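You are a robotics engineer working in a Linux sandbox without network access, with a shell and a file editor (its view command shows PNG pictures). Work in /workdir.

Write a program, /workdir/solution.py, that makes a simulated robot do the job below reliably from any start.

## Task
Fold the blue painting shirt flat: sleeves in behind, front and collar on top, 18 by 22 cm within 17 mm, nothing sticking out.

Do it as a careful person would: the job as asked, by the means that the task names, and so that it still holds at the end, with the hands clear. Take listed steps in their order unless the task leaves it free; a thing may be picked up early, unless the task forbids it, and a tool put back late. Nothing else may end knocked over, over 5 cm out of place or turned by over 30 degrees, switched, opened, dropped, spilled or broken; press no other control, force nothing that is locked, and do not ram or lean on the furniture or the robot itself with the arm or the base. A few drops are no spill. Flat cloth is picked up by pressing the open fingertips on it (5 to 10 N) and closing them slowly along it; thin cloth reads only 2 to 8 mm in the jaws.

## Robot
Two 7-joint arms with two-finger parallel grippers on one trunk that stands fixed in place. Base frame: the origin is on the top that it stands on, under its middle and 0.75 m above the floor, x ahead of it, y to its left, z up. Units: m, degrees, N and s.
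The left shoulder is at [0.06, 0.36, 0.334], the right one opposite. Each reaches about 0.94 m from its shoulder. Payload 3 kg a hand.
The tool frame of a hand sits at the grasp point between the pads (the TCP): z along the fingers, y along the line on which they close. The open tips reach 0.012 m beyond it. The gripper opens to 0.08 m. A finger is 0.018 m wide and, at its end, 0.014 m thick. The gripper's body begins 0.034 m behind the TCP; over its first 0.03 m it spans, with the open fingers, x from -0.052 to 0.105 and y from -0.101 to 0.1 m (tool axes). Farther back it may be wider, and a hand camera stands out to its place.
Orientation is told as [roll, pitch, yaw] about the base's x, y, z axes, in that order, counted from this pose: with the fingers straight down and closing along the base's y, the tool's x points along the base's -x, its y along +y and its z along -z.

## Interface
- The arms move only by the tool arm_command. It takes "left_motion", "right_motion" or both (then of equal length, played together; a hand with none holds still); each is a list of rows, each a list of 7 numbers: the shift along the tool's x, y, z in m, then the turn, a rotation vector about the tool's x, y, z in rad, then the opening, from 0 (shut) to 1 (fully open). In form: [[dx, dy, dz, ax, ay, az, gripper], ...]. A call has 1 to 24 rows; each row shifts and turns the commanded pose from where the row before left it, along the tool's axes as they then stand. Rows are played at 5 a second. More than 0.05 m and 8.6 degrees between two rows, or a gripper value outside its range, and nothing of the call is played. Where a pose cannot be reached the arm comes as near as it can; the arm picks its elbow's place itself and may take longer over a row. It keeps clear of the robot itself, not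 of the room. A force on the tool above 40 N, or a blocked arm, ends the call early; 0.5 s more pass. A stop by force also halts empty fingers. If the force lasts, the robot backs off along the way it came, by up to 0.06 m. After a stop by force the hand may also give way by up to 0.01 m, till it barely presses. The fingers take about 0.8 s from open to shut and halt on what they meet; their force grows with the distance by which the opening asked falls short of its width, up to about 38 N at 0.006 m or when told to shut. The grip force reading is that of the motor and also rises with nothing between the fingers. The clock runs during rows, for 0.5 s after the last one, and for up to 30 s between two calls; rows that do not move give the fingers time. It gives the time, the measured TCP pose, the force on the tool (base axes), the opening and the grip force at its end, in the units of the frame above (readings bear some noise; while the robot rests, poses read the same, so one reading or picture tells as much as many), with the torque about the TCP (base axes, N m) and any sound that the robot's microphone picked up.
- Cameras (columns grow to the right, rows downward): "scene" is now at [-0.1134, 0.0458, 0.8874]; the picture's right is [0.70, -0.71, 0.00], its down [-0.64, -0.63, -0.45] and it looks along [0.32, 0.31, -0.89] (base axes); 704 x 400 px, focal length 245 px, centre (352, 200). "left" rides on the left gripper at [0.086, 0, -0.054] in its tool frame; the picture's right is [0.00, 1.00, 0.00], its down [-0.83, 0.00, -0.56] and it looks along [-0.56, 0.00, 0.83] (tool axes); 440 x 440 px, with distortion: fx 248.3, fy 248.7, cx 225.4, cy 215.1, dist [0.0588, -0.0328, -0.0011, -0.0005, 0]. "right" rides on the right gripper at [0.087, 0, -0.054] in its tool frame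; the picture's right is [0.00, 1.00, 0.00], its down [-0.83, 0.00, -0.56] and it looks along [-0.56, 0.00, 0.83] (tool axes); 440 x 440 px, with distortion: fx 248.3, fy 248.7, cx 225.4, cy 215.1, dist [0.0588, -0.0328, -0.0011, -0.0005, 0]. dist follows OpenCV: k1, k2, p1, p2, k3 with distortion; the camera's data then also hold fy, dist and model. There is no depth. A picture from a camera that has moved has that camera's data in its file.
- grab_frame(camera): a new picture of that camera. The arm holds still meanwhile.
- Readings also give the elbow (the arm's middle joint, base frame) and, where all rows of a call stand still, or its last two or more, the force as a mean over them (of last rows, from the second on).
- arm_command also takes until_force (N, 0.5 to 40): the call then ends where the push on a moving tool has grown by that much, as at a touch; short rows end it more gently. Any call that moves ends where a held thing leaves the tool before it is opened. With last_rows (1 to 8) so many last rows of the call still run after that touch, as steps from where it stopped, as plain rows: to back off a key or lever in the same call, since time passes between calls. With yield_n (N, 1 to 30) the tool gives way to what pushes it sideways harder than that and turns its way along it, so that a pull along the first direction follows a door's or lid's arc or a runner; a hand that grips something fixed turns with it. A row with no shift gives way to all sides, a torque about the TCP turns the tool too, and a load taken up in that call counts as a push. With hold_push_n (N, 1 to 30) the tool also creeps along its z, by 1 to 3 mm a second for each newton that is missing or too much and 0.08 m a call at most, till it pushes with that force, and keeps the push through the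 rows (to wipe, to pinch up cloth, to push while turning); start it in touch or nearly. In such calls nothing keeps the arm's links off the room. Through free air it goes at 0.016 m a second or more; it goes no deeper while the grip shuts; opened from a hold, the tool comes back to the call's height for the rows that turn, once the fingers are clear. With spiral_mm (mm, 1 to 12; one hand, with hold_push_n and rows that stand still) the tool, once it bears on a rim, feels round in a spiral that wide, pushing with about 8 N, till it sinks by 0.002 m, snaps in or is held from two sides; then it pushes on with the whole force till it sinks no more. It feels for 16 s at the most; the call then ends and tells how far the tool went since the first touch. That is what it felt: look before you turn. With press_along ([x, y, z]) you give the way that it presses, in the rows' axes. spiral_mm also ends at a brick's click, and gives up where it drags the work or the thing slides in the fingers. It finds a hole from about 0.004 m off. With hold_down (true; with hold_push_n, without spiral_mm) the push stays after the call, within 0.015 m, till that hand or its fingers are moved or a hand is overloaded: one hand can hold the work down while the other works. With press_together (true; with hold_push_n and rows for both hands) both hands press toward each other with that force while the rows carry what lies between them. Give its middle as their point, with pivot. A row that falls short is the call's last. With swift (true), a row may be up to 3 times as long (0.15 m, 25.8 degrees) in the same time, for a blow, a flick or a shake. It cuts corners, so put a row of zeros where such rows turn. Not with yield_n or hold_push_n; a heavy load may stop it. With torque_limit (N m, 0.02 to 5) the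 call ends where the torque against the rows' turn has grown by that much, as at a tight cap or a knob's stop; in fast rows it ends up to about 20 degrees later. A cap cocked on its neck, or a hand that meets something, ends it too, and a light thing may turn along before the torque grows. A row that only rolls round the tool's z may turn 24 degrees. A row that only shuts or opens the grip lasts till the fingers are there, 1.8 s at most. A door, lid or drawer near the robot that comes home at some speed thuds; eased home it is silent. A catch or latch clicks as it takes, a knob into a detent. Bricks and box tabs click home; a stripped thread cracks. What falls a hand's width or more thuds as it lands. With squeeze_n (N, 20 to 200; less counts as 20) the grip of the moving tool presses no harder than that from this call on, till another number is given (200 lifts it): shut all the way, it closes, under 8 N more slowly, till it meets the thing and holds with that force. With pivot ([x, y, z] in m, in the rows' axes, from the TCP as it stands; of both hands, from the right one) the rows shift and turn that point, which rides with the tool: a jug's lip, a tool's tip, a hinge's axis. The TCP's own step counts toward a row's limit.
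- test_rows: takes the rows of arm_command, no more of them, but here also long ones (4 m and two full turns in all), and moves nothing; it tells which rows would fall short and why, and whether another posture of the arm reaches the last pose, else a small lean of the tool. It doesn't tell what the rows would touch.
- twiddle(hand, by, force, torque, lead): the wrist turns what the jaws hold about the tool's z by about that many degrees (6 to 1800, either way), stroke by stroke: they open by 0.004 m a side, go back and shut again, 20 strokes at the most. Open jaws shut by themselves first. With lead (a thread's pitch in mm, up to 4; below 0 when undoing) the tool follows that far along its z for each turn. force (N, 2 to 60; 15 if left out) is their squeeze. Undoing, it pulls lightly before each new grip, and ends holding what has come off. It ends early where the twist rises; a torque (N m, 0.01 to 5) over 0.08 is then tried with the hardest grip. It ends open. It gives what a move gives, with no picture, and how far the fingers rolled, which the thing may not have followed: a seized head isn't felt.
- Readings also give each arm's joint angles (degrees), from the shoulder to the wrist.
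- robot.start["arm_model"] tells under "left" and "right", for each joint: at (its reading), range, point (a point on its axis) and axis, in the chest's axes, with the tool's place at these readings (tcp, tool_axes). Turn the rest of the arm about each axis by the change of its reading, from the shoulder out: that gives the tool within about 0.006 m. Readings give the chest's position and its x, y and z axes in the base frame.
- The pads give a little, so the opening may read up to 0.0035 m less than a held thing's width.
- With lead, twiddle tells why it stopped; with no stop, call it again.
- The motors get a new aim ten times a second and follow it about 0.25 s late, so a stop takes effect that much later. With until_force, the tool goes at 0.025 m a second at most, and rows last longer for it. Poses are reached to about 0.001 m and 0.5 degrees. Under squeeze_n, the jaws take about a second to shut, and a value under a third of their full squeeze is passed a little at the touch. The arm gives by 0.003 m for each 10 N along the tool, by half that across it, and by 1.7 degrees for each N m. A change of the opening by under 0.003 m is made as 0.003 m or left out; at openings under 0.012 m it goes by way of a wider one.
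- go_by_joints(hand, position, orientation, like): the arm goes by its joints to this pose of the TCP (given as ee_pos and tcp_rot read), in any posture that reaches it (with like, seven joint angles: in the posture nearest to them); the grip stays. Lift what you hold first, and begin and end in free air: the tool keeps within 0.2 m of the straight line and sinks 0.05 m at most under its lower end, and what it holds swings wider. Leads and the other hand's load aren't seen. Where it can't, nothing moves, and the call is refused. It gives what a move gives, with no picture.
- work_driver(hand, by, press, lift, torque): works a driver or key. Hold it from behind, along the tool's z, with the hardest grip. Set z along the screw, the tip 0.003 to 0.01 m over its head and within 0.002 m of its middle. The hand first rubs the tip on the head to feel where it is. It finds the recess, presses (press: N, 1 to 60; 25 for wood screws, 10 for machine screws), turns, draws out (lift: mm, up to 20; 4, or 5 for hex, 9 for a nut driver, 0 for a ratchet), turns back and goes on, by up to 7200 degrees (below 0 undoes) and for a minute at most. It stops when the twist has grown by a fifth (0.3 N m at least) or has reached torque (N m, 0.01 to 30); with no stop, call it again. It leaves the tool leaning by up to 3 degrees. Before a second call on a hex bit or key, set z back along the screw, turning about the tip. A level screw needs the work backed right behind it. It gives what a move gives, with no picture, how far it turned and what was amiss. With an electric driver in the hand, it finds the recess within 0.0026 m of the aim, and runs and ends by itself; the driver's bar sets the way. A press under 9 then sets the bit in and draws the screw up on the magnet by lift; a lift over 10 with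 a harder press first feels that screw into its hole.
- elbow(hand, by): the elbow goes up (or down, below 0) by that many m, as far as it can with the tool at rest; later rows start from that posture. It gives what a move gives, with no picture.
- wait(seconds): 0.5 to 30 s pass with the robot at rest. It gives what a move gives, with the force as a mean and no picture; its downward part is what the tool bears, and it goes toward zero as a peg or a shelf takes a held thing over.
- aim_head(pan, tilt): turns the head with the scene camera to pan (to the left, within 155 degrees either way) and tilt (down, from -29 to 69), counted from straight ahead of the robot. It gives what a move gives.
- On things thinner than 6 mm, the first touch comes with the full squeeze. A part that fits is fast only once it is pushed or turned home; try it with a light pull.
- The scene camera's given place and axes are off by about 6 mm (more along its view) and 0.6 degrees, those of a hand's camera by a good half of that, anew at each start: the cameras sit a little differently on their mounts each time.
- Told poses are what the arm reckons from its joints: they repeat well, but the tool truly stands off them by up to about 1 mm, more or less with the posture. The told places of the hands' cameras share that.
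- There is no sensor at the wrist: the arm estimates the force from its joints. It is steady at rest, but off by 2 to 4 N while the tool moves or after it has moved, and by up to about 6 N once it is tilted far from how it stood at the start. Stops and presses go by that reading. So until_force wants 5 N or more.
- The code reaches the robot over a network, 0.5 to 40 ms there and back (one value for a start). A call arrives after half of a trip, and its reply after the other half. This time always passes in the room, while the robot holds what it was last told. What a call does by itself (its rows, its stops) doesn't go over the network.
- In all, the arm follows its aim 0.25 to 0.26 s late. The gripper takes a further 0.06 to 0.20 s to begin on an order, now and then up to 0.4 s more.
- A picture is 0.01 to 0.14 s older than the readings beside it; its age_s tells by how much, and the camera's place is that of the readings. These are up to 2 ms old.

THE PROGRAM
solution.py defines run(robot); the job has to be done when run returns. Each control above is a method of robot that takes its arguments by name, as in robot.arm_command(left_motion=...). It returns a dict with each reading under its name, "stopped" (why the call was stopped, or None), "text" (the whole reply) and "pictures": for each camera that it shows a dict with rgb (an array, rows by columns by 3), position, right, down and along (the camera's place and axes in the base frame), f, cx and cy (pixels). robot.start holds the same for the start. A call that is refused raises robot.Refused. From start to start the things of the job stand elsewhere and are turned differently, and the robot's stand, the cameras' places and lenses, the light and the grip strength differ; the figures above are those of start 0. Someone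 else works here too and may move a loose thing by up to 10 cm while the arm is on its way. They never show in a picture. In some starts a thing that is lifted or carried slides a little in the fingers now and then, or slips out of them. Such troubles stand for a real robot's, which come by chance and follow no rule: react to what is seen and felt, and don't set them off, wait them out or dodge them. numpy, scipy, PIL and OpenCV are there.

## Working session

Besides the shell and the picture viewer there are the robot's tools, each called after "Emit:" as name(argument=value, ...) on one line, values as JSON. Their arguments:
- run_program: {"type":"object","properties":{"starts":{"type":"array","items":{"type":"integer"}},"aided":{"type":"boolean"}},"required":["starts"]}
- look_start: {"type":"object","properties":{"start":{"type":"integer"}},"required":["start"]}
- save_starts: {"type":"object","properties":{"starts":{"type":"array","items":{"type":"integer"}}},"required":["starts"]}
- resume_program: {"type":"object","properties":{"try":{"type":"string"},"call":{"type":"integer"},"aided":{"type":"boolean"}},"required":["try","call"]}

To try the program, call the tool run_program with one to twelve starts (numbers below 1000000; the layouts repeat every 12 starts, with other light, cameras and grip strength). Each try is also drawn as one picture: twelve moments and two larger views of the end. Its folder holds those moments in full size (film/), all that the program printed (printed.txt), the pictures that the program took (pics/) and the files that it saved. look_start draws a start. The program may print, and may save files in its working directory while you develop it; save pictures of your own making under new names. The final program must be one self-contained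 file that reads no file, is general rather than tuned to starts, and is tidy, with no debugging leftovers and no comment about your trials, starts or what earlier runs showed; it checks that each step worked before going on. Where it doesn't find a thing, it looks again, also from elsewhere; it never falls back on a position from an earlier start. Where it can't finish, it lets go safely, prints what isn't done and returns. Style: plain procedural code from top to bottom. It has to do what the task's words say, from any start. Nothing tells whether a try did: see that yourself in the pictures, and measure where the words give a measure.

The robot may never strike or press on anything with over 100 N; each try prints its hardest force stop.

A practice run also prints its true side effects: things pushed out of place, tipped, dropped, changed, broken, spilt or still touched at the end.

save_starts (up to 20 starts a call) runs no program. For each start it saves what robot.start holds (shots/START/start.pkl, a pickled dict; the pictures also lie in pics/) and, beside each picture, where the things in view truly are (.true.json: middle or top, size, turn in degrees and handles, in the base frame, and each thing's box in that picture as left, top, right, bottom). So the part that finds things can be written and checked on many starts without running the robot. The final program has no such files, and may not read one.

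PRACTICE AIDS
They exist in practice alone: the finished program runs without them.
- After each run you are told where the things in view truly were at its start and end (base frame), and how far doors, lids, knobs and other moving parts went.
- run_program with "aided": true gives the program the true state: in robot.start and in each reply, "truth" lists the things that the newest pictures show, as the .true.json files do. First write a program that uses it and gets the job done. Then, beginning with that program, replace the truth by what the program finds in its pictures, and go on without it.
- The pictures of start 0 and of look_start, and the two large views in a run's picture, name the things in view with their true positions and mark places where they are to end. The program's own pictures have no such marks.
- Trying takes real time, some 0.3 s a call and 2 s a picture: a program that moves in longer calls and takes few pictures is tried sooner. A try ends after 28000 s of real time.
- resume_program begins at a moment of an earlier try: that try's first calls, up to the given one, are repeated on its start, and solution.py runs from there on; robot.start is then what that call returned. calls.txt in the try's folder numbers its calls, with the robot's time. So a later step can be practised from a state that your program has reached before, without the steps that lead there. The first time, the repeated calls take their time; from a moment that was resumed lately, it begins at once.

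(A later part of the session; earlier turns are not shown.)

View /workdir/pics/m1.png

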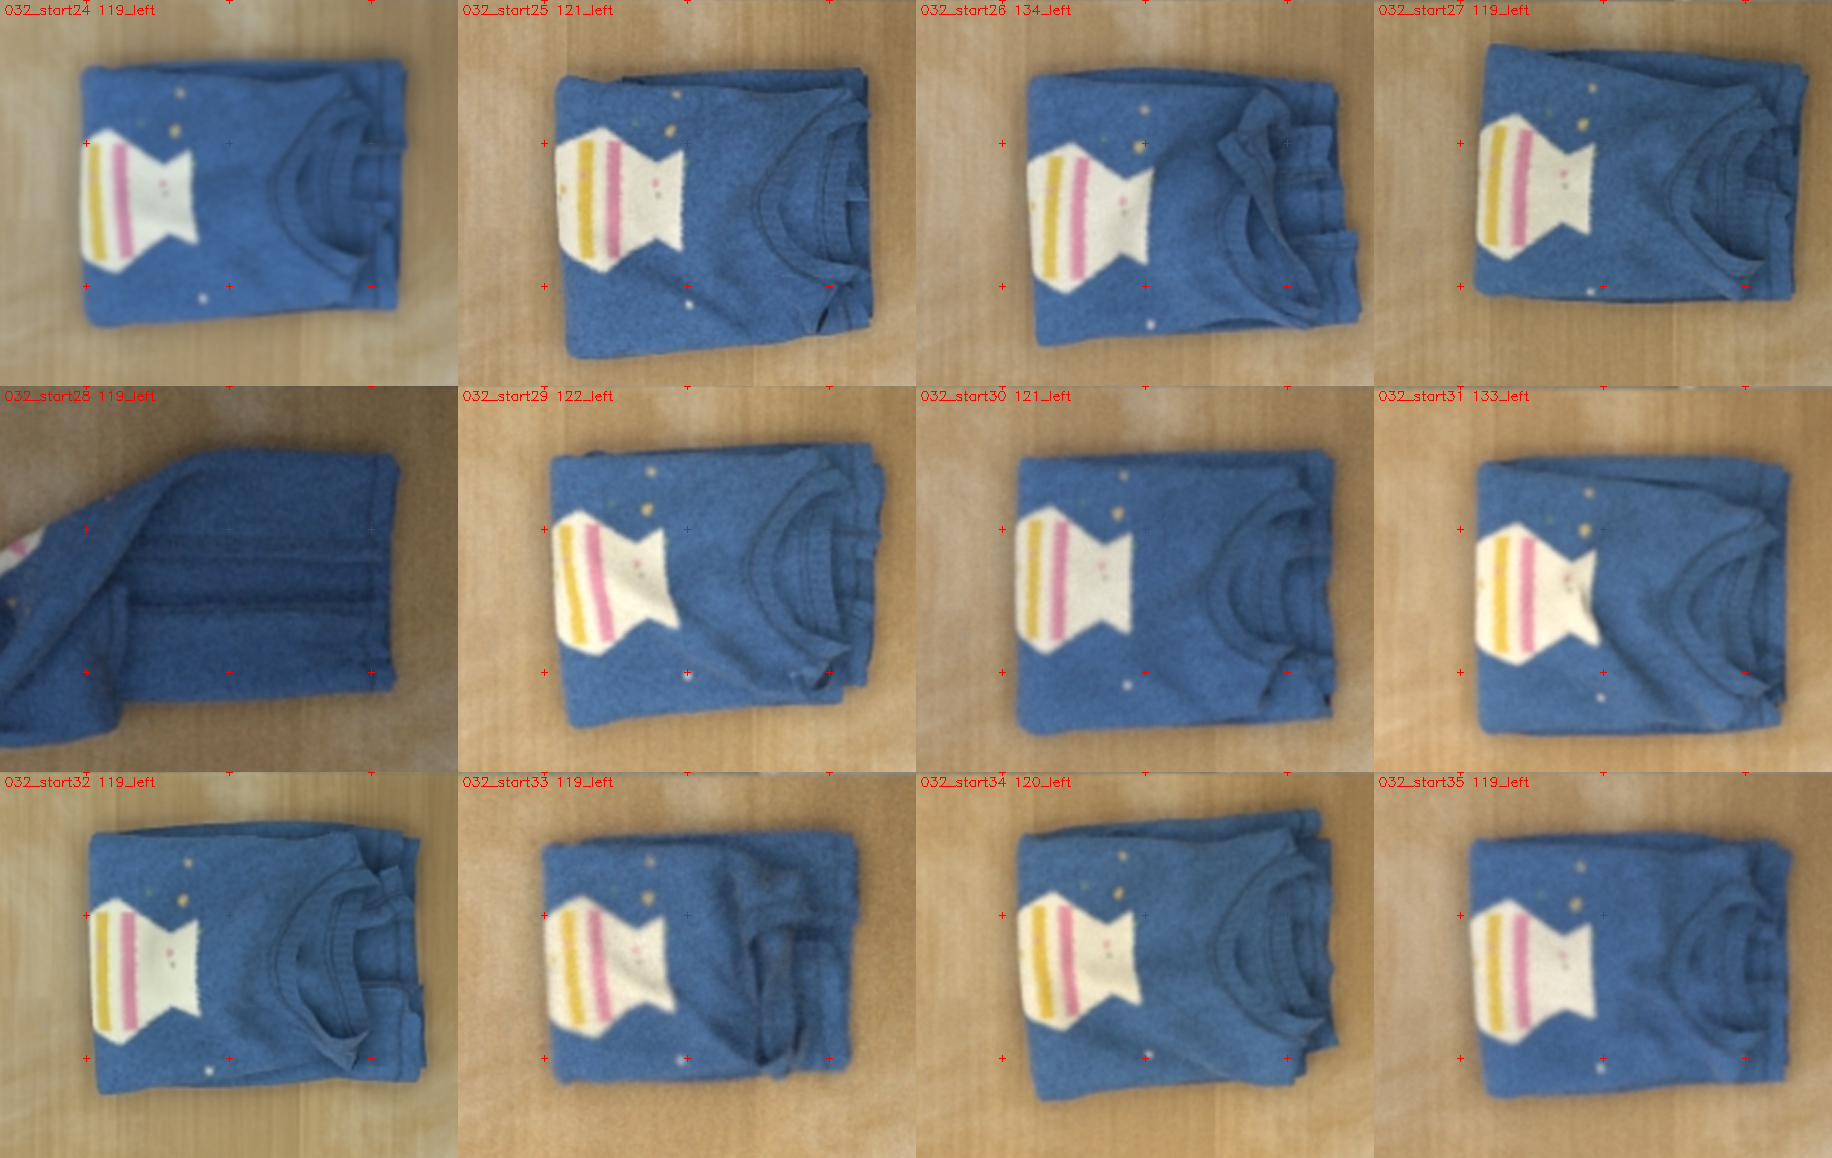

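```bash
cd /workdir && wc -l dev/main.py && cat dev/main.py | head -520
```

```text
838 dev/main.py
"""Spread a crumpled shirt out on the table, face down, and fold it to 18 by 22 cm.

The shirt is held up by its sleeves, regrasped at the hem and laid out flat. Then its sides
are folded in and its shoulders are taken over to the hem, which brings front and collar on top.

Places are given in the table's frame, from its far corner: u runs away from the wall,
v away from the free edge, z up. Headings are degrees from u toward v.
A hand's pose is [u, v, z, heading, lean, roll, opening]: the heading is where its camera
stands out, lean tips the wrist away from the camera, roll tips it toward heading + 90.
"""
import cv2
import numpy as np
from scipy.spatial.transform import Rotation

FOLDED_SIZE, TOLERANCE = np.array([0.18, 0.22]), 0.017
SHIRT_WIDTH, SHIRT_LENGTH, SHIRT_SPAN = 0.32, 0.44, 0.52
STRIP_WIDTH = 0.17

HEAP, FLAT, ONE_SIDE_IN, BOTH_SIDES_IN, FOLDED = range(5)
MOST_STEPS, TIME_LIMIT = 60, 3000

HANDS = ("left", "right")
SHOULDER = {"left": (0.06, 0.36), "right": (0.06, -0.36)}
SHOULDER_HEIGHT, UPPER_ARM, FOREARM, WRIST_OFFSET, HAND_LENGTH = 0.334, 0.3266, 0.3928, 0.088, 0.207
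YAW_RANGE = {"left": (-205, 85), "right": (-85, 205)}
PARK = {"left": (0.37, 0.36, 0.42, -30), "right": (0.30, -0.32, 0.45, 45)}
FULL_OPENING = 0.08
TIP_OPENING, TIP_INSET = 0.024, 0.009
EDGE_OPENING, EDGE_INSET = 0.030, 0.013

CAMERA_IN_TOOL = np.array([0.086, 0.0, -0.054])
CAMERA_LEAN = 34.0
FINGER_ROW = 283
PIXEL = 0.001

state = {}


# ---------------------------------------------------------------- frames

def require(condition, complaint):
    if not condition:
        raise RuntimeError(complaint)


def time_is_left():
    return state["reading"]["clock"] < TIME_LIMIT


def unit(heading):
    return np.array([np.cos(np.radians(heading)), np.sin(np.radians(heading))])


def heading_of(vector):
    return float(np.degrees(np.arctan2(vector[1], vector[0])))


def normalised(vector):
    return vector / max(np.linalg.norm(vector), 1e-9)


def set_table(corner, heading):
    state["corner"] = np.append(corner, 0.0)
    state["heading"] = heading
    state["axes"] = Rotation.from_euler("z", heading, degrees=True).as_matrix()


def to_base(point):
    return state["corner"] + np.asarray(point) @ state["axes"].T


def to_table(point):
    point = np.asarray(point, float)
    size = len(point)
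    return (point - state["corner"][:size]) @ state["axes"][:size, :size]


def yaw_of(heading):
    return heading + state["heading"] - 180.0


def heading_for(yaw):
    return yaw - state["heading"] + 180.0


def tool_axes(pose):
    angles = [pose[5], pose[4], yaw_of(pose[3])]
    return Rotation.from_euler("xyz", angles, degrees=True).as_matrix() @ np.diag([-1.0, 1.0, -1.0])


def pose_at(place, z, heading, opening=0.0, lean=0.0, roll=0.0):
    return np.array([place[0], place[1], z, heading, lean, roll, opening], float)


def pose_now(hand):
    roll, lean, yaw = state["reading"][hand + "_tcp_rot"]
    lowest = np.mean(YAW_RANGE[hand]) - 180.0
    yaw = (yaw - lowest) % 360.0 + lowest
    place = to_table(state["reading"][hand + "_ee_pos"])
    return pose_at(place, place[2], heading_for(yaw), state["opening"][hand], lean, roll)


def changed(pose, place=None, z=None, opening=None):
    pose = pose.copy()
    for index, value in ((slice(0, 2), place), (2, z), (6, opening)):
        if value is not None:
            pose[index] = value
    return pose


def park_pose(hand):
    x, y, z, yaw = PARK[hand]
    return pose_at(to_table([x, y]), z, heading_for(yaw), FULL_OPENING)


def pair(middle, z, span, across, leans=(0.0, 0.0)):
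    """Poses of both hands about a middle, the left one toward the heading across, cameras outward."""
    return {hand: pose_at(middle + span / 2 * unit(heading), z, heading, lean=lean)
            for hand, heading, lean in zip(HANDS, (across, across + 180.0), leans)}


def through(*pairs):
    return {hand: [poses[hand] for poses in pairs] for hand in HANDS}


def span_now():
    return np.linalg.norm(pose_now("left")[:3] - pose_now("right")[:3])


# ---------------------------------------------------------------- moving

def command(rows, **options):
    """Plays rows, given for each hand, and returns why they were stopped, or None."""
    motions = {hand + "_motion": np.array(rows[hand], float).tolist() for hand in rows}
    state["reading"] = state["robot"].arm_command(**motions, **options)
    for hand in rows:
        state["opening"][hand] = rows[hand][-1][6] * FULL_OPENING
    return state["reading"]["stopped"]


def row_between(start, end):
    axes = tool_axes(start)
    shift = axes.T @ (to_base(end[:3]) - to_base(start[:3]))
    turn = Rotation.from_matrix(axes.T @ tool_axes(end)).as_rotvec()
    return [*shift, *turn, min(max(end[6] / FULL_OPENING, 0.0), 1.0)]


def rows_through(ways, step, rest=0):
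    """Rows that lead each hand through its list of poses, all hands in time with each other."""
    poses = {hand: [pose_now(hand)] for hand in ways}
    for aims in zip(*ways.values()):
        changes = {hand: aim - poses[hand][-1] for hand, aim in zip(ways, aims)}
        count = max(max(np.linalg.norm(change[:3]) / step, (np.linalg.norm(change[3:5]) + abs(change[5])) / 7.5)
                    for change in changes.values())
        count = max(1, int(np.ceil(count)))
        for hand, aim in zip(ways, aims):
            poses[hand] += [changed(aim - changes[hand] * left / count, opening=aim[6])
                            for left in reversed(range(count))]
    for way in poses.values():
        way += way[-1:] * rest
    return {hand: [row_between(a, b) for a, b in zip(way, way[1:])] for hand, way in poses.items()}


def shortfall(poses):
    return max(np.linalg.norm(pose_now(hand)[:3] - pose[:3]) for hand, pose in poses.items())


def is_at(hand, pose):
    return shortfall({hand: pose}) < 0.005 and np.abs(pose - pose_now(hand))[3:6].max() < 2


def move(ways, step=0.047, rest=0, leeway=0.025):
    """Moves the hands through their poses and makes sure that they arrive."""
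    rows = rows_through(ways, step, rest)
    for first in range(0, len(next(iter(rows.values()))), 24):
        stopped = command({hand: rows[hand][first:first + 24] for hand in rows})
        require(not stopped, "a move was stopped: %s" % stopped)
    require(shortfall({hand: way[-1] for hand, way in ways.items()}) < leeway, "a hand fell short of its aim")


def wrist_from_shoulder(hand, pose):
    return to_base(pose[:3]) - HAND_LENGTH * tool_axes(pose)[:, 2] - (*SHOULDER[hand], SHOULDER_HEIGHT)


def angle_between(first, second, opposite):
    """A triangle's angle, from the sides beside it and the one opposite."""
    return np.degrees(np.arccos(np.clip((first ** 2 + second ** 2 - opposite ** 2) / (2 * first * second), -1, 1)))


def plain_posture(hand, pose):
    """Joint angles for about this pose: elbow up, a little to the side that spares the first joint's end stop."""
    wrist = wrist_from_shoulder(hand, pose)
    side, twist = (1, 5.0) if hand == "right" else (-1, 14.0)
    azimuth = heading_of(wrist)
    reach = np.array([np.linalg.norm(wrist[:2]) - WRIST_OFFSET, wrist[2]])
    shoulder = 75.4 - heading_of(reach) - angle_between(UPPER_ARM, np.linalg.norm(reach), FOREARM)
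    elbow = min(206.7 - angle_between(UPPER_ARM, FOREARM, np.linalg.norm(reach)), 173.0)
    return [side * azimuth - twist, shoulder, twist, elbow, 0.0, 180.0 - shoulder - elbow,
            side * (azimuth - yaw_of(pose[3]))]


def swing(hand, pose):
    """Takes a hand to a pose in free air by its joints, which leaves the arm in its plain posture."""
    state["reading"] = state["robot"].go_by_joints(
        hand=hand, position=to_base(pose[:3]).tolist(),
        orientation=[pose[5], pose[4], (yaw_of(pose[3]) + 180) % 360 - 180], like=plain_posture(hand, pose))
    require(shortfall({hand: pose}) < 0.025, "a hand fell short of its aim")


def in_free_air(hand, pose):
    """The nearest pose that is clear of the cloth, the wall and the trunk."""
    if pose[2] > 0.2:
        return changed(pose, place=(max(pose[0], 0.22), pose[1]))
    place = np.clip(pose[:2], (0.22, -0.1), (0.44, 0.25 if hand == "right" else 0.35))
    return pose_at(place, max(pose[2], 0.15), pose[3], pose[6])


def approach(hand, pose):
    """Takes an empty hand through free air to near a pose, if need be from above and its own side."""
    now, aim = pose_now(hand), in_free_air(hand, pose)
    if not is_at(hand, in_free_air(hand, now)):
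        move({hand: [changed(now, z=max(now[2], 0.08)), in_free_air(hand, now)]}, leeway=0.06)
    if is_at(hand, aim):
        return
    try:
        swing(hand, aim)
    except state["robot"].Refused:
        aside = 0.06 * normalised(to_table(SHOULDER[hand]) - aim[:2])
        swing(hand, changed(aim, place=aim[:2] + aside, z=aim[2] + 0.14))
        move({hand: [aim]})


def go_to(hand, pose):
    if not is_at(hand, pose):
        approach(hand, pose)
    if not is_at(hand, pose):
        move({hand: [pose]})


# ---------------------------------------------------------------- holding cloth

def holds(hand):
    """Whether shut fingers have cloth between them; with no force they may halt a little apart on nothing."""
    width, force = (state["reading"][hand + name] for name in ("_grip_width", "_grip_force"))
    return state["opening"][hand] == 0.0 and (0.0007 if force > 4 else 0.002) < width < 0.016


def carry(ways, step=0.035, rest=0):
    """Moves hands that hold the shirt and makes sure that they still do."""
    move(ways, step, rest)
    require(all(holds(hand) for hand in ways), "the shirt slipped out of the fingers")


def let_go(*hands, shift=(0.0, 0.0)):
    """Opens the hands, shifting them by so much meanwhile, and draws them straight up."""
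    opened = {hand: changed(pose_now(hand), place=pose_now(hand)[:2] + shift, opening=0.03) for hand in hands}
    move({hand: [pose, pose, changed(pose, z=pose[2] + 0.03), changed(pose, z=pose[2] + 0.07)]
          for hand, pose in opened.items()})


def pinch(poses):
    """Presses the open fingertips on the cloth at these poses and shuts them along it; tells whether all hold."""
    move({hand: [changed(pose, z=0.06), changed(pose, z=pose[2] + 0.014)] for hand, pose in poses.items()})
    command(rows_through({hand: [changed(pose, z=0.011)] for hand, pose in poses.items()}, 0.005), until_force=6)
    command({hand: [[0, 0, 0, 0, 0, 0, opening / FULL_OPENING]
                    for opening in (pose[6], *np.linspace(pose[6], 0.0125, 5), *[0.0] * 5)]
             for hand, pose in poses.items()}, hold_push_n=7)
    if all(holds(hand) for hand in poses):
        return True
    let_go(*poses)
    return False


def put_down():
    """Opens the hands; what hangs from them is first laid down well inside the table's edges."""
    shut = [hand for hand in HANDS if state["opening"][hand] == 0.0]
    bearers = [hand for hand in shut if holds(hand) and pose_now(hand)[2] > 0.13][:1]
    others = [hand for hand in shut if hand not in bearers]
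    if others:
        let_go(*others)
    for bearer in bearers:
        other = HANDS[1 - HANDS.index(bearer)]
        approach(other, park_pose(other))
        now = pose_now(bearer)
        move({bearer: [pose_at((0.24, 0.17), now[2], now[3]), pose_at((0.42, 0.19), 0.07, now[3])]})
        let_go(bearer)


def hand_fits(hand, pose):
    """Whether the hand keeps clear of the wall, the mast and the arms' feet, within its reach."""
    rim = [(x, y, z) for x in (-0.04, 0.035) for y in (-0.101, 0.0, 0.101) for z in (-0.035, -0.1)]
    rim += [(0.105, y, z) for y in (-0.025, 0.025) for z in (-0.035, -0.08)]
    rim += [(*(0.065 * unit(angle)), -0.2) for angle in range(0, 360, 45)]
    rim = (to_base(pose[:3]) + np.array(rim) @ tool_axes(pose).T)[:, :2]
    return (YAW_RANGE[hand][0] <= yaw_of(pose[3]) <= YAW_RANGE[hand][1]
            and min(to_table(point)[0] for point in rim) > 0.015
            and np.linalg.norm(rim, axis=1).min() > 0.07
            and all(np.linalg.norm(rim - foot, axis=1).min() > 0.11 for foot in SHOULDER.values())
            and np.linalg.norm(wrist_from_shoulder(hand, pose)[:2]) > 0.32)


def tip_pose(hand, place, heading):
    """The pose for a pinch at this place that fits, with its heading nearest to the one wished, or None."""
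    for turn in sorted(range(-180, 180, 15), key=abs):
        for lean in (0, 15, 30):
            for lap in (0, -360, 360):
                pose = pose_at(place, 0.02, heading + turn + lap, TIP_OPENING, lean)
                if hand_fits(hand, pose):
                    return pose
    return None


# ---------------------------------------------------------------- seeing

def picture(camera):
    return state["robot"].grab_frame(camera=camera)["pictures"][camera]


def sample(shot, points):
    """The picture's colours at these base points, and where it shows them."""
    rays = points - shot["position"]
    depth = rays @ shot["along"]
    x, y = (rays @ shot[axis] / np.maximum(depth, 1e-3) for axis in ("right", "down"))
    rows, columns = shot["rgb"].shape[:2]
    if "dist" in shot:
        k1, k2, p1, p2, k3 = shot["dist"]
        r2 = np.minimum(x * x + y * y, 2.0)
        bulge = 1 + r2 * (k1 + r2 * (k2 + r2 * k3))
        x, y = (x * bulge + 2 * p1 * x * y + p2 * (r2 + 2 * x * x),
                y * bulge + 2 * p2 * x * y + p1 * (r2 + 2 * y * y))
        rows = FINGER_ROW
    column = (shot["cx"] + shot["f"] * x).astype(np.float32)
    row = (shot["cy"] + shot.get("fy", shot["f"]) * y).astype(np.float32)
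    seen = (depth > 0.02) & (column > 0) & (column < columns - 1) & (row > 0) & (row < rows - 1)
    rgb = cv2.GaussianBlur(np.asarray(shot["rgb"], np.float32), (0, 0), 0.7)
    return cv2.remap(rgb, column, row, cv2.INTER_LINEAR), seen


def grid(low, high):
    first, second = (np.arange(a, b, PIXEL) for a, b in zip(low, high))
    return np.stack(np.meshgrid(first, second, indexing="ij"), axis=-1)


def blueness(rgb):
    return (rgb[..., 2] - rgb[..., 0]) / (rgb[..., 2] + rgb[..., 0] + 12.0)


def largest_patch(mask):
    count, labels, stats, _ = cv2.connectedComponentsWithStats(mask.astype(np.uint8))
    return labels == 1 + np.argmax(stats[1:, cv2.CC_STAT_AREA]) if count > 1 else mask


def area_of(places):
    return len(places) * PIXEL ** 2


def area_within(places, low, high):
    return area_of(places[((places > low) & (places < high)).all(axis=1)])


def cloth_in(shot, places, points):
    """The shirt in a picture, on a grid of places that lie at these base points, or None.

    It is given by the places inside it, those on its outline and the pale ones in its hull, which show its print.
    """
    rgb, seen = sample(shot, points)
    blue = blueness(rgb)
    sure = cv2.morphologyEx(((blue > 0.2) & seen).astype(np.uint8), cv2.MORPH_OPEN, np.ones((4, 4), np.uint8))
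    near = cv2.dilate(sure, np.ones((11, 11), np.uint8)) > 0
    mask = largest_patch(near & seen & (blue > 0.06))
    if area_of(places[mask]) < 0.0003:
        return None
    contour = max(cv2.findContours(mask.astype(np.uint8), cv2.RETR_EXTERNAL, cv2.CHAIN_APPROX_NONE)[0], key=len)
    filled, hull = (cv2.drawContours(np.zeros(mask.shape, np.uint8), [line], 0, 1, cv2.FILLED) > 0
                    for line in (contour, cv2.convexHull(contour)))
    rim = contour[:, 0, 1], contour[:, 0, 0]
    cut = cv2.dilate((~seen).astype(np.uint8), np.ones((5, 5), np.uint8))[rim] > 0
    if cut.sum() > len(cut) - 20:
        return None
    return {"inside": places[filled], "outline": places[rim][~cut], "pale": places[hull & (blue < 0.03)],
            "whole": cut.sum() < 15}


def cloth_on_table(shot, z=0.003):
    places = grid((-0.01, -0.15), (0.78, 0.62))
    return cloth_in(shot, places, to_base(np.dstack([places, np.full(places.shape[:2], z)])))


def cloth_between_hands():
    """The hanging shirt, by distance from the right hand and depth under the hands."""
    start, end = (to_base(pose_now(hand)[:3]) for hand in ("right", "left"))
    places = grid((-0.15, -0.04), (span_now() + 0.15, start[2]))
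    points = start + places[..., :1] * normalised(end - start) - places[..., 1:] * np.array([0.0, 0.0, 1.0])
    shirt = cloth_in(picture("scene"), places, points)
    require(shirt, "the shirt is not to be seen between the hands")
    return dict(shirt, span=span_now(), depth=shirt["outline"][:, 1].max())


def view_pose(place, height):
    """The pose in which a hand's camera looks straight down from over this place."""
    pose = pose_at(place, height, 90.0, FULL_OPENING, CAMERA_LEAN)
    pose[:3] -= state["axes"].T @ tool_axes(pose) @ CAMERA_IN_TOOL
    return pose


def fit_line(points):
    """A point on the line that most of these points follow, and its direction."""
    line = cv2.fitLine(points.astype(np.float32) / PIXEL, cv2.DIST_HUBER, 1.0, 0.01, 0.001).ravel().astype(float)
    return line[2:] * PIXEL, line[:2]


def table_in(shot):
    """The table's far corner and the heading of u in the base frame, or None."""
    places = grid((0.2, -0.45), (0.9, 0.4))
    rgb, seen = sample(shot, np.dstack([places, np.zeros(places.shape[:2])]))
    blue = blueness(rgb)
    wood = (blue < -0.17) & seen
    wood = largest_patch(cv2.morphologyEx(wood.astype(np.uint8), cv2.MORPH_OPEN, np.ones((5, 5), np.uint8)))
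    columns = np.flatnonzero(wood.any(axis=0))
    if len(columns) < 300:
        return None
    rows = wood.shape[0] - 1 - np.argmax(wood[::-1, columns], axis=0)
    ahead = np.minimum(rows + 6, wood.shape[0] - 1)
    rim = places[rows, columns][seen[ahead, columns] & (blue[ahead, columns] < 0.1)]
    offsets = rim[:, 1] - rim[np.argmax(rim[:, 0]), 1] if len(rim) else np.zeros(0)
    sides = [rim[(offsets * sign > 0.01) & (offsets * sign < 0.27)] for sign in (1, -1)]
    if min(len(side) for side in sides) < 80:
        return None
    (on_edge, along_edge), (on_wall, along_wall) = (fit_line(side) for side in sides)
    if abs(along_edge @ along_wall) > 0.08:
        return None
    reach = np.linalg.solve(np.column_stack([along_edge, -along_wall]), on_wall - on_edge)[0]
    return on_edge + reach * along_edge, heading_of(along_edge * np.sign(along_edge[1]))


def find_table():
    """Finds the table's corner with the head's camera, then more exactly with a hand's."""
    set_table(np.zeros(2), 180.0)
    move({hand: [park_pose(hand)] for hand in HANDS})
    for pan, tilt in ((0, 58), (-12, 50), (12, 66)):
        state["reading"] = state["robot"].aim_head(pan=pan, tilt=tilt)
        table = table_in(picture("scene"))
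        if table:
            break
    require(table, "the table's corner is not to be seen")
    set_table(*table)
    go_to("left", view_pose((0.27, 0.06), 0.45))
    finer = table_in(picture("left"))
    if finer and np.linalg.norm(finer[0] - table[0]) < 0.035:
        set_table(*finer)


def survey():
    """Looks at the whole shirt from above, with both hands empty."""
    approach("right", park_pose("right"))
    for place, height in (((0.34, 0.07), 0.48), ((0.34, -0.02), 0.58), ((0.42, 0.12), 0.58)):
        go_to("left", view_pose(place, height))
        shirt = cloth_on_table(picture("left"))
        if shirt and shirt["whole"]:
            break
    shirt = shirt or cloth_on_table(picture("scene"))
    require(shirt, "the shirt is not to be seen")
    return shirt


# ---------------------------------------------------------------- spreading the shirt out

def tip_toward(outline, direction):
    reach = outline @ direction
    return outline[reach > reach.max() - 0.001].mean(axis=0)


def take_tip(hand, shirt, tip):
    """Pinches a tip of the shirt after a close look at it; tells whether the hand holds it."""
    inside = shirt["inside"]
    outward = normalised(tip - inside[np.linalg.norm(inside - tip, axis=1) < 0.035].mean(axis=0))
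    pose = tip_pose(hand, tip - TIP_INSET * outward, heading_of(outward))
    require(pose is not None, "a tip of the shirt is out of reach")
    go_to(hand, changed(pose, place=pose[:2] - 0.0012 * pose[4] * unit(pose[3]), z=0.10))
    close = cloth_on_table(picture(hand))
    near = close["outline"][np.linalg.norm(close["outline"] - tip, axis=1) < 0.035] if close else []
    if len(near) == 0 or np.linalg.norm(tip_toward(near, outward) - tip) > 0.025:
        return False
    return pinch({hand: changed(pose, place=tip_toward(near, outward) - TIP_INSET * outward)})


def tips_for_left_hand(shirt, wanted):
    """The corners of the shirt's hull within reach: first those that stand out most, or lie by a wanted place."""
    hull = cv2.convexHull((shirt["outline"] / PIXEL).astype(np.float32))
    tips = [tip for tip in cv2.approxPolyDP(hull, 6, True)[:, 0].astype(float) * PIXEL
            if tip[1] > 0.015 and np.linalg.norm(tip - pose_now("right")[:2]) > 0.15
            and tip_pose("left", tip, 0.0) is not None]
    if wanted is None:
        return sorted(tips, key=lambda tip: -np.linalg.norm(tip - shirt["inside"].mean(axis=0)))
    return sorted(tips, key=lambda tip: np.linalg.norm(tip - wanted))


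def take_first_tip(shirt, wanted):
    for attempt in range(5):
        tips = tips_for_left_hand(shirt, wanted)
        require(tips, "no tip of the shirt is within reach")
        if take_tip("left", shirt, tips[max(attempt - 1, 0) % len(tips)]):
            return
        shirt = survey()
    raise RuntimeError("the shirt could not be picked up")


def trail_from_left_hand():
    """Lets the shirt hang from the left hand and lays it out in a line, far end first."""
    move({"right": [park_pose("right")]})
    now = pose_now("left")
    over = np.clip(now[:2], (0.2, 0.15), (0.42, 0.19))
    carry({"left": [changed(now, z=0.08), changed(now, place=over, z=0.45)]}, step=0.045)
    swing("left", pose_at((0.15, 0.19), 0.56, -20, lean=-18))
    carry({"left": [pose_at((0.16, 0.19), 0.53, -20, lean=-15), pose_at((0.54, 0.02), 0.11, -20, lean=15)]})


def take_far_end(view, heading):
    """Takes the end that lies farthest toward a heading with the right hand, while the left keeps its hold."""
    for _ in range(3):
```

```bash
cd /workdir && cat dev/dbg.py dev/mk.sh dev/short.py; tail -30 runs/032_start28/log.txt
```

```text
import time, traceback
T0 = time.time()
_print = print
_log = open('log.txt', 'w')
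EVENTS = []
def print(*a):
    _print(*a, file=_log, flush=True)
    if str(a[0]).startswith(('Not done', 'Trying', 'The shirt', 'FAIL', 'FINAL')): _print(*[str(x)[:110] for x in a])
def arm(h):
    x = state['reading']
    return '| %s %s F%s w%.1f g%.0f J%s e%.2f' % (h[0], ' '.join('%.3f' % v for v in pose_now(h)[:3]) + ' %.0f' % pose_now(h)[3], np.round(x[h + '_wrist_force']).astype(int), 1000 * x[h + '_grip_width'], x[h + '_grip_force'], np.round(x[h + '_joint angles'][:6]).astype(int), to_table(x[h + '_elbow'])[0])
_command = command
def command(rows, **options):
    r = _command(rows, **options)
    x = state['reading']
    far = [l[40:200] for l in x['text'].split('\n') if 'out of reach' in l]
    print('%5.1f/%3.0f n=%d %s' % (x['clock'], time.time() - T0, len(next(iter(rows.values()))), ','.join(options)), *[arm(h) for h in rows], '' if 'as was asked' in (r or '') else (r or '')[:200], *(['SHORT'] + far if far else []))
    return r
def picture(camera):
    r = state['robot'].grab_frame(camera=camera)
    for t in r.get('truth', []):
        if 'shirt' in t['name'] and 'axes' in state:
            c = np.array(t['corners'])[:, :2]
            print('      truth', camera, [np.round(to_table(p), 3).tolist() for p in t['own_corners'] + [t['neck']]], np.round([np.linalg.norm(c[0] - c[1]), np.linalg.norm(c[1] - c[2])], 3), t['lies_open'], t['top_z'])
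            state['truth'] = t
    return r['pictures'][camera]
_set_table = set_table
def set_table(corner, heading):
    print('TABLE', list(map(float, corner)), heading)
    _set_table(corner, heading)
_swing = swing
def swing(hand, pose):
    try:
        _swing(hand, pose)
    except Exception as e:
        print('SWING FAILED', hand, np.round(pose, 3).tolist(), repr(e), *[arm(h) for h in HANDS])
        raise
    print('%5.1f/%3.0f swing' % (state['reading']['clock'], time.time() - T0), arm(hand), state['reading']['stopped'] or '')
_stage_reached = stage_reached
def stage_reached(aim, shirt):
    l = lengthwise(shirt)
    r = _stage_reached(aim, shirt)
    print('STAGE', aim, '->', r, 'area %.4f' % area_of(shirt['inside']), l and {k: np.round(v, 3).tolist() for k, v in l.items() if k in ('origin', 'heading', 'width', 'length')})
    EVENTS.append(r)
    return r
_box_of = box_of
def box_of(shirt):
    r = _box_of(shirt)
    print('BOX', np.round(r[1], 4), np.round(r[2], 4), 'pale %.4f' % area_of(shirt['pale']))
    state['box'] = r
    return r
_hold_up = hold_up
def hold_up():
    h = _hold_up()
    print('HANG span %.3f depth %.3f area %.3f mid %.3f' % (h['span'], h['depth'], area_of(h['inside']), h['inside'][:, 0].mean() - h['span'] / 2), hangs_by_sleeves(h), shows_front(h))
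    EVENTS.append(('S' if hangs_by_sleeves(h) else 'd' if h['span'] > 0.41 else 'o') + ('f' if shows_front(h) else ''))
    return h
_pinch = pinch
def pinch(poses):
    r = _pinch(poses)
    if not r: EVENTS.append('miss'); print('MISS')
    return r
_advance = advance
def advance(stage, shirt, misses):
    try:
        _advance(stage, shirt, misses)
    except Exception as e:
        print('ERROR', repr(e), [f.name for f in traceback.extract_tb(e.__traceback__)][1:])
        raise
_run = run
def run(robot):
    try:
        _run(robot)
    except Exception as e:
        print(traceback.format_exc())
        print('FAIL', repr(e))
    print('FINAL', ' '.join(map(str, EVENTS)), np.round(state.get('box', [0, 0])[1], 3), state.get('truth', {}).get('top_z'))
#!/bin/sh
cd /workdir; cat dev/main.py dev/dbg.py > solution.py; for f in "$@"; do cat dev/$f.py >> solution.py; done; python -c "import solution"; date
TIME_LIMIT = 200
176.5/1014 n=3  | l 0.429 0.323 0.030 -161 F[-1  0  1] w30.1 g0 J[ 70  24   9 142 -15  15] e0.62 | r 0.106 0.265 0.030 -1 F[-1 -2 -1] w30.4 g0 J[ 14  15  -1 162   6   2] e0.21 
178.0/1022 n=4 until_force | l 0.429 0.324 0.016 -161 F[1 0 4] w30.1 g0 J[ 70  27   8 141 -16  13] e0.61 | r 0.106 0.267 0.016 -1 F[-1 -2  0] w30.4 g0 J[ 14  18   0 162   6  -1] e0.20 
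186.5/1103 n=11 hold_push_n | l 0.429 0.324 0.016 -160 F[0 0 8] w0.9 g45 J[ 70  27   8 141 -16  13] e0.61 | r 0.107 0.266 0.014 -1 F[-2 -2 12] w2.5 g45 J[ 13  19   0 162   6  -1] e0.20 
189.8/1145 n=14  | l 0.427 0.127 0.028 -160 F[1 0 1] w0.9 g46 J[ 49  18   5 156 -15   6] e0.62 | r 0.104 0.168 0.028 -1 F[-2 -1  0] w2.5 g45 J[ 23  22  -2 148   5  10] e0.22 
195.9/1225 n=4  | l 0.428 0.128 0.098 -160 F[1 0 0] w29.8 g0 J[ 44   3  13 160  -2  17] e0.70 | r 0.104 0.169 0.098 -1 F[ 0 -2  0] w30.4 g0 J[ 25   9  -5 150   2  21] e0.24 
197.2/1229 n=4  | r 0.220 0.169 0.150 -1 F[ 0 -2 -2] w30.4 g0 J[ 33  -5   2 157   0  28] e0.29 
200.4/1233 swing | r 0.220 0.360 0.450 90 F[ 1 -1 -2] w30.4 g0 J[ 21 -66   2 150   2  95] e0.40 
201.5/1234 n=3  | l 0.428 0.127 0.150 -160 F[0 0 2] w29.8 g0 J[ 44  -8  14 160   4  28] e0.76 
207.3/1239 swing | l 0.339 0.029 0.387 90 F[ 0  0 -1] w29.8 g0 J[ 38 -13  -8 127  32  77] e0.79 
      truth left [[0.084, 0.103, 0.021], [0.087, 0.158, 0.013], [0.419, 0.154, 0.014], [0.441, 0.075, 0.015], [0.506, 0.12, 0.002]] [0.163 0.422] 0.51 0.038
BOX [0.18  0.444] [0.002  0.0088] pale 0.0019
STAGE 3 -> 3 area 0.0748 {'origin': [0.077, 0.047], 'heading': -2.419, 'width': 0.174, 'length': 0.441}
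212.0/1243 swing | l 0.309 -0.022 0.149 -92 F[0 1 1] w29.8 g0 J[ 24   9  13 138  -4  33] e0.67 
214.3/1246 swing | r 0.440 0.251 0.150 88 F[ 0 -1 -2] w30.4 g0 J[ 65 -14   7 167   4  27] e0.30 
216.2/1249 n=6  | l 0.490 0.058 0.032 -92 F[1 0 1] w26.7 g0 J[ 57  15 -18 169 -31 -10] e0.64 | r 0.481 0.200 0.031 87 F[ 0 -2 -1] w27.3 g0 J[ 67  19   4 151 -24  14] e0.36 
217.9/1257 n=5 until_force | l 0.488 0.058 0.017 -92 F[ 0 -1  5] w26.7 g0 J[ 58  20 -18 168 -30 -13] e0.62 | r 0.481 0.201 0.016 87 F[ 0 -1  2] w27.3 g0 J[ 68  22   2 150 -26  12] e0.37 
222.2/1283 n=11 hold_push_n | l 0.488 0.057 0.016 -92 F[2 1 8] w1.9 g45 J[ 60  20 -19 168 -29 -15] e0.62 | r 0.481 0.200 0.016 88 F[ 1 -2  5] w3.1 g45 J[ 69  22   1 150 -27  11] e0.37 
226.2/1306 n=22  | l 0.338 0.060 0.166 -93 F[0 1 1] w1.9 g45 J[ -4  16  52 130 -14  60] e0.66 | r 0.333 0.201 0.163 88 F[ 1 -1  0] w3.1 g45 J[ 19 -14  29 161  45  39] e0.33  SHORT r as the arm can: row 10 (row 10: the arm would meet the other arm; short by 0.014 m and 1.0 degrees)
ERROR RuntimeError('a hand fell short of its aim') ['advance', 'fold_in_half', 'carry', 'move', 'require']
Trying again: a hand fell short of its aim
227.9/1316 n=4  | r 0.334 0.200 0.234 88 F[ 1 -1 -1] w30.1 g0 J[ 19 -26  26 159  40  53] e0.36 
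229.7/1326 swing | r 0.220 0.360 0.450 90 F[-1  0  0] w30.1 g0 J[ 21 -65   2 150   2  95] e0.40 
232.2/1337 n=9  | l 0.421 0.190 0.071 -93 F[1 1 1] w1.9 g45 J[ 15  17  43 152 -36  19] e0.64 
234.3/1344 n=4  | l 0.421 0.190 0.140 -93 F[ 1 -1  0] w29.8 g0 J[ -2  -5  70 155  11  28] e0.74 
235.2/1346 n=2  | l 0.421 0.190 0.151 -93 F[0 0 0] w29.8 g0 J[  1  -9  67 155  16  30] e0.76 
239.4/1349 swing | l 0.340 0.029 0.387 90 F[ 1 -1  0] w29.8 g0 J[ 40 -13  -9 127  32  77] e0.79 
      truth left [[0.09, 0.113, 0.012], [0.093, 0.159, 0.013], [0.287, 0.179, 0.023], [0.28, 0.229, 0.028], [0.367, 0.215, 0.045]] [0.165 0.319] 0.33 0.071
STAGE 4 -> 0 area 0.0505 None
Not done: the shirt is not folded as asked.
FINAL 0 Sf 1 2 3 0 [0.18  0.444] 0.071
```

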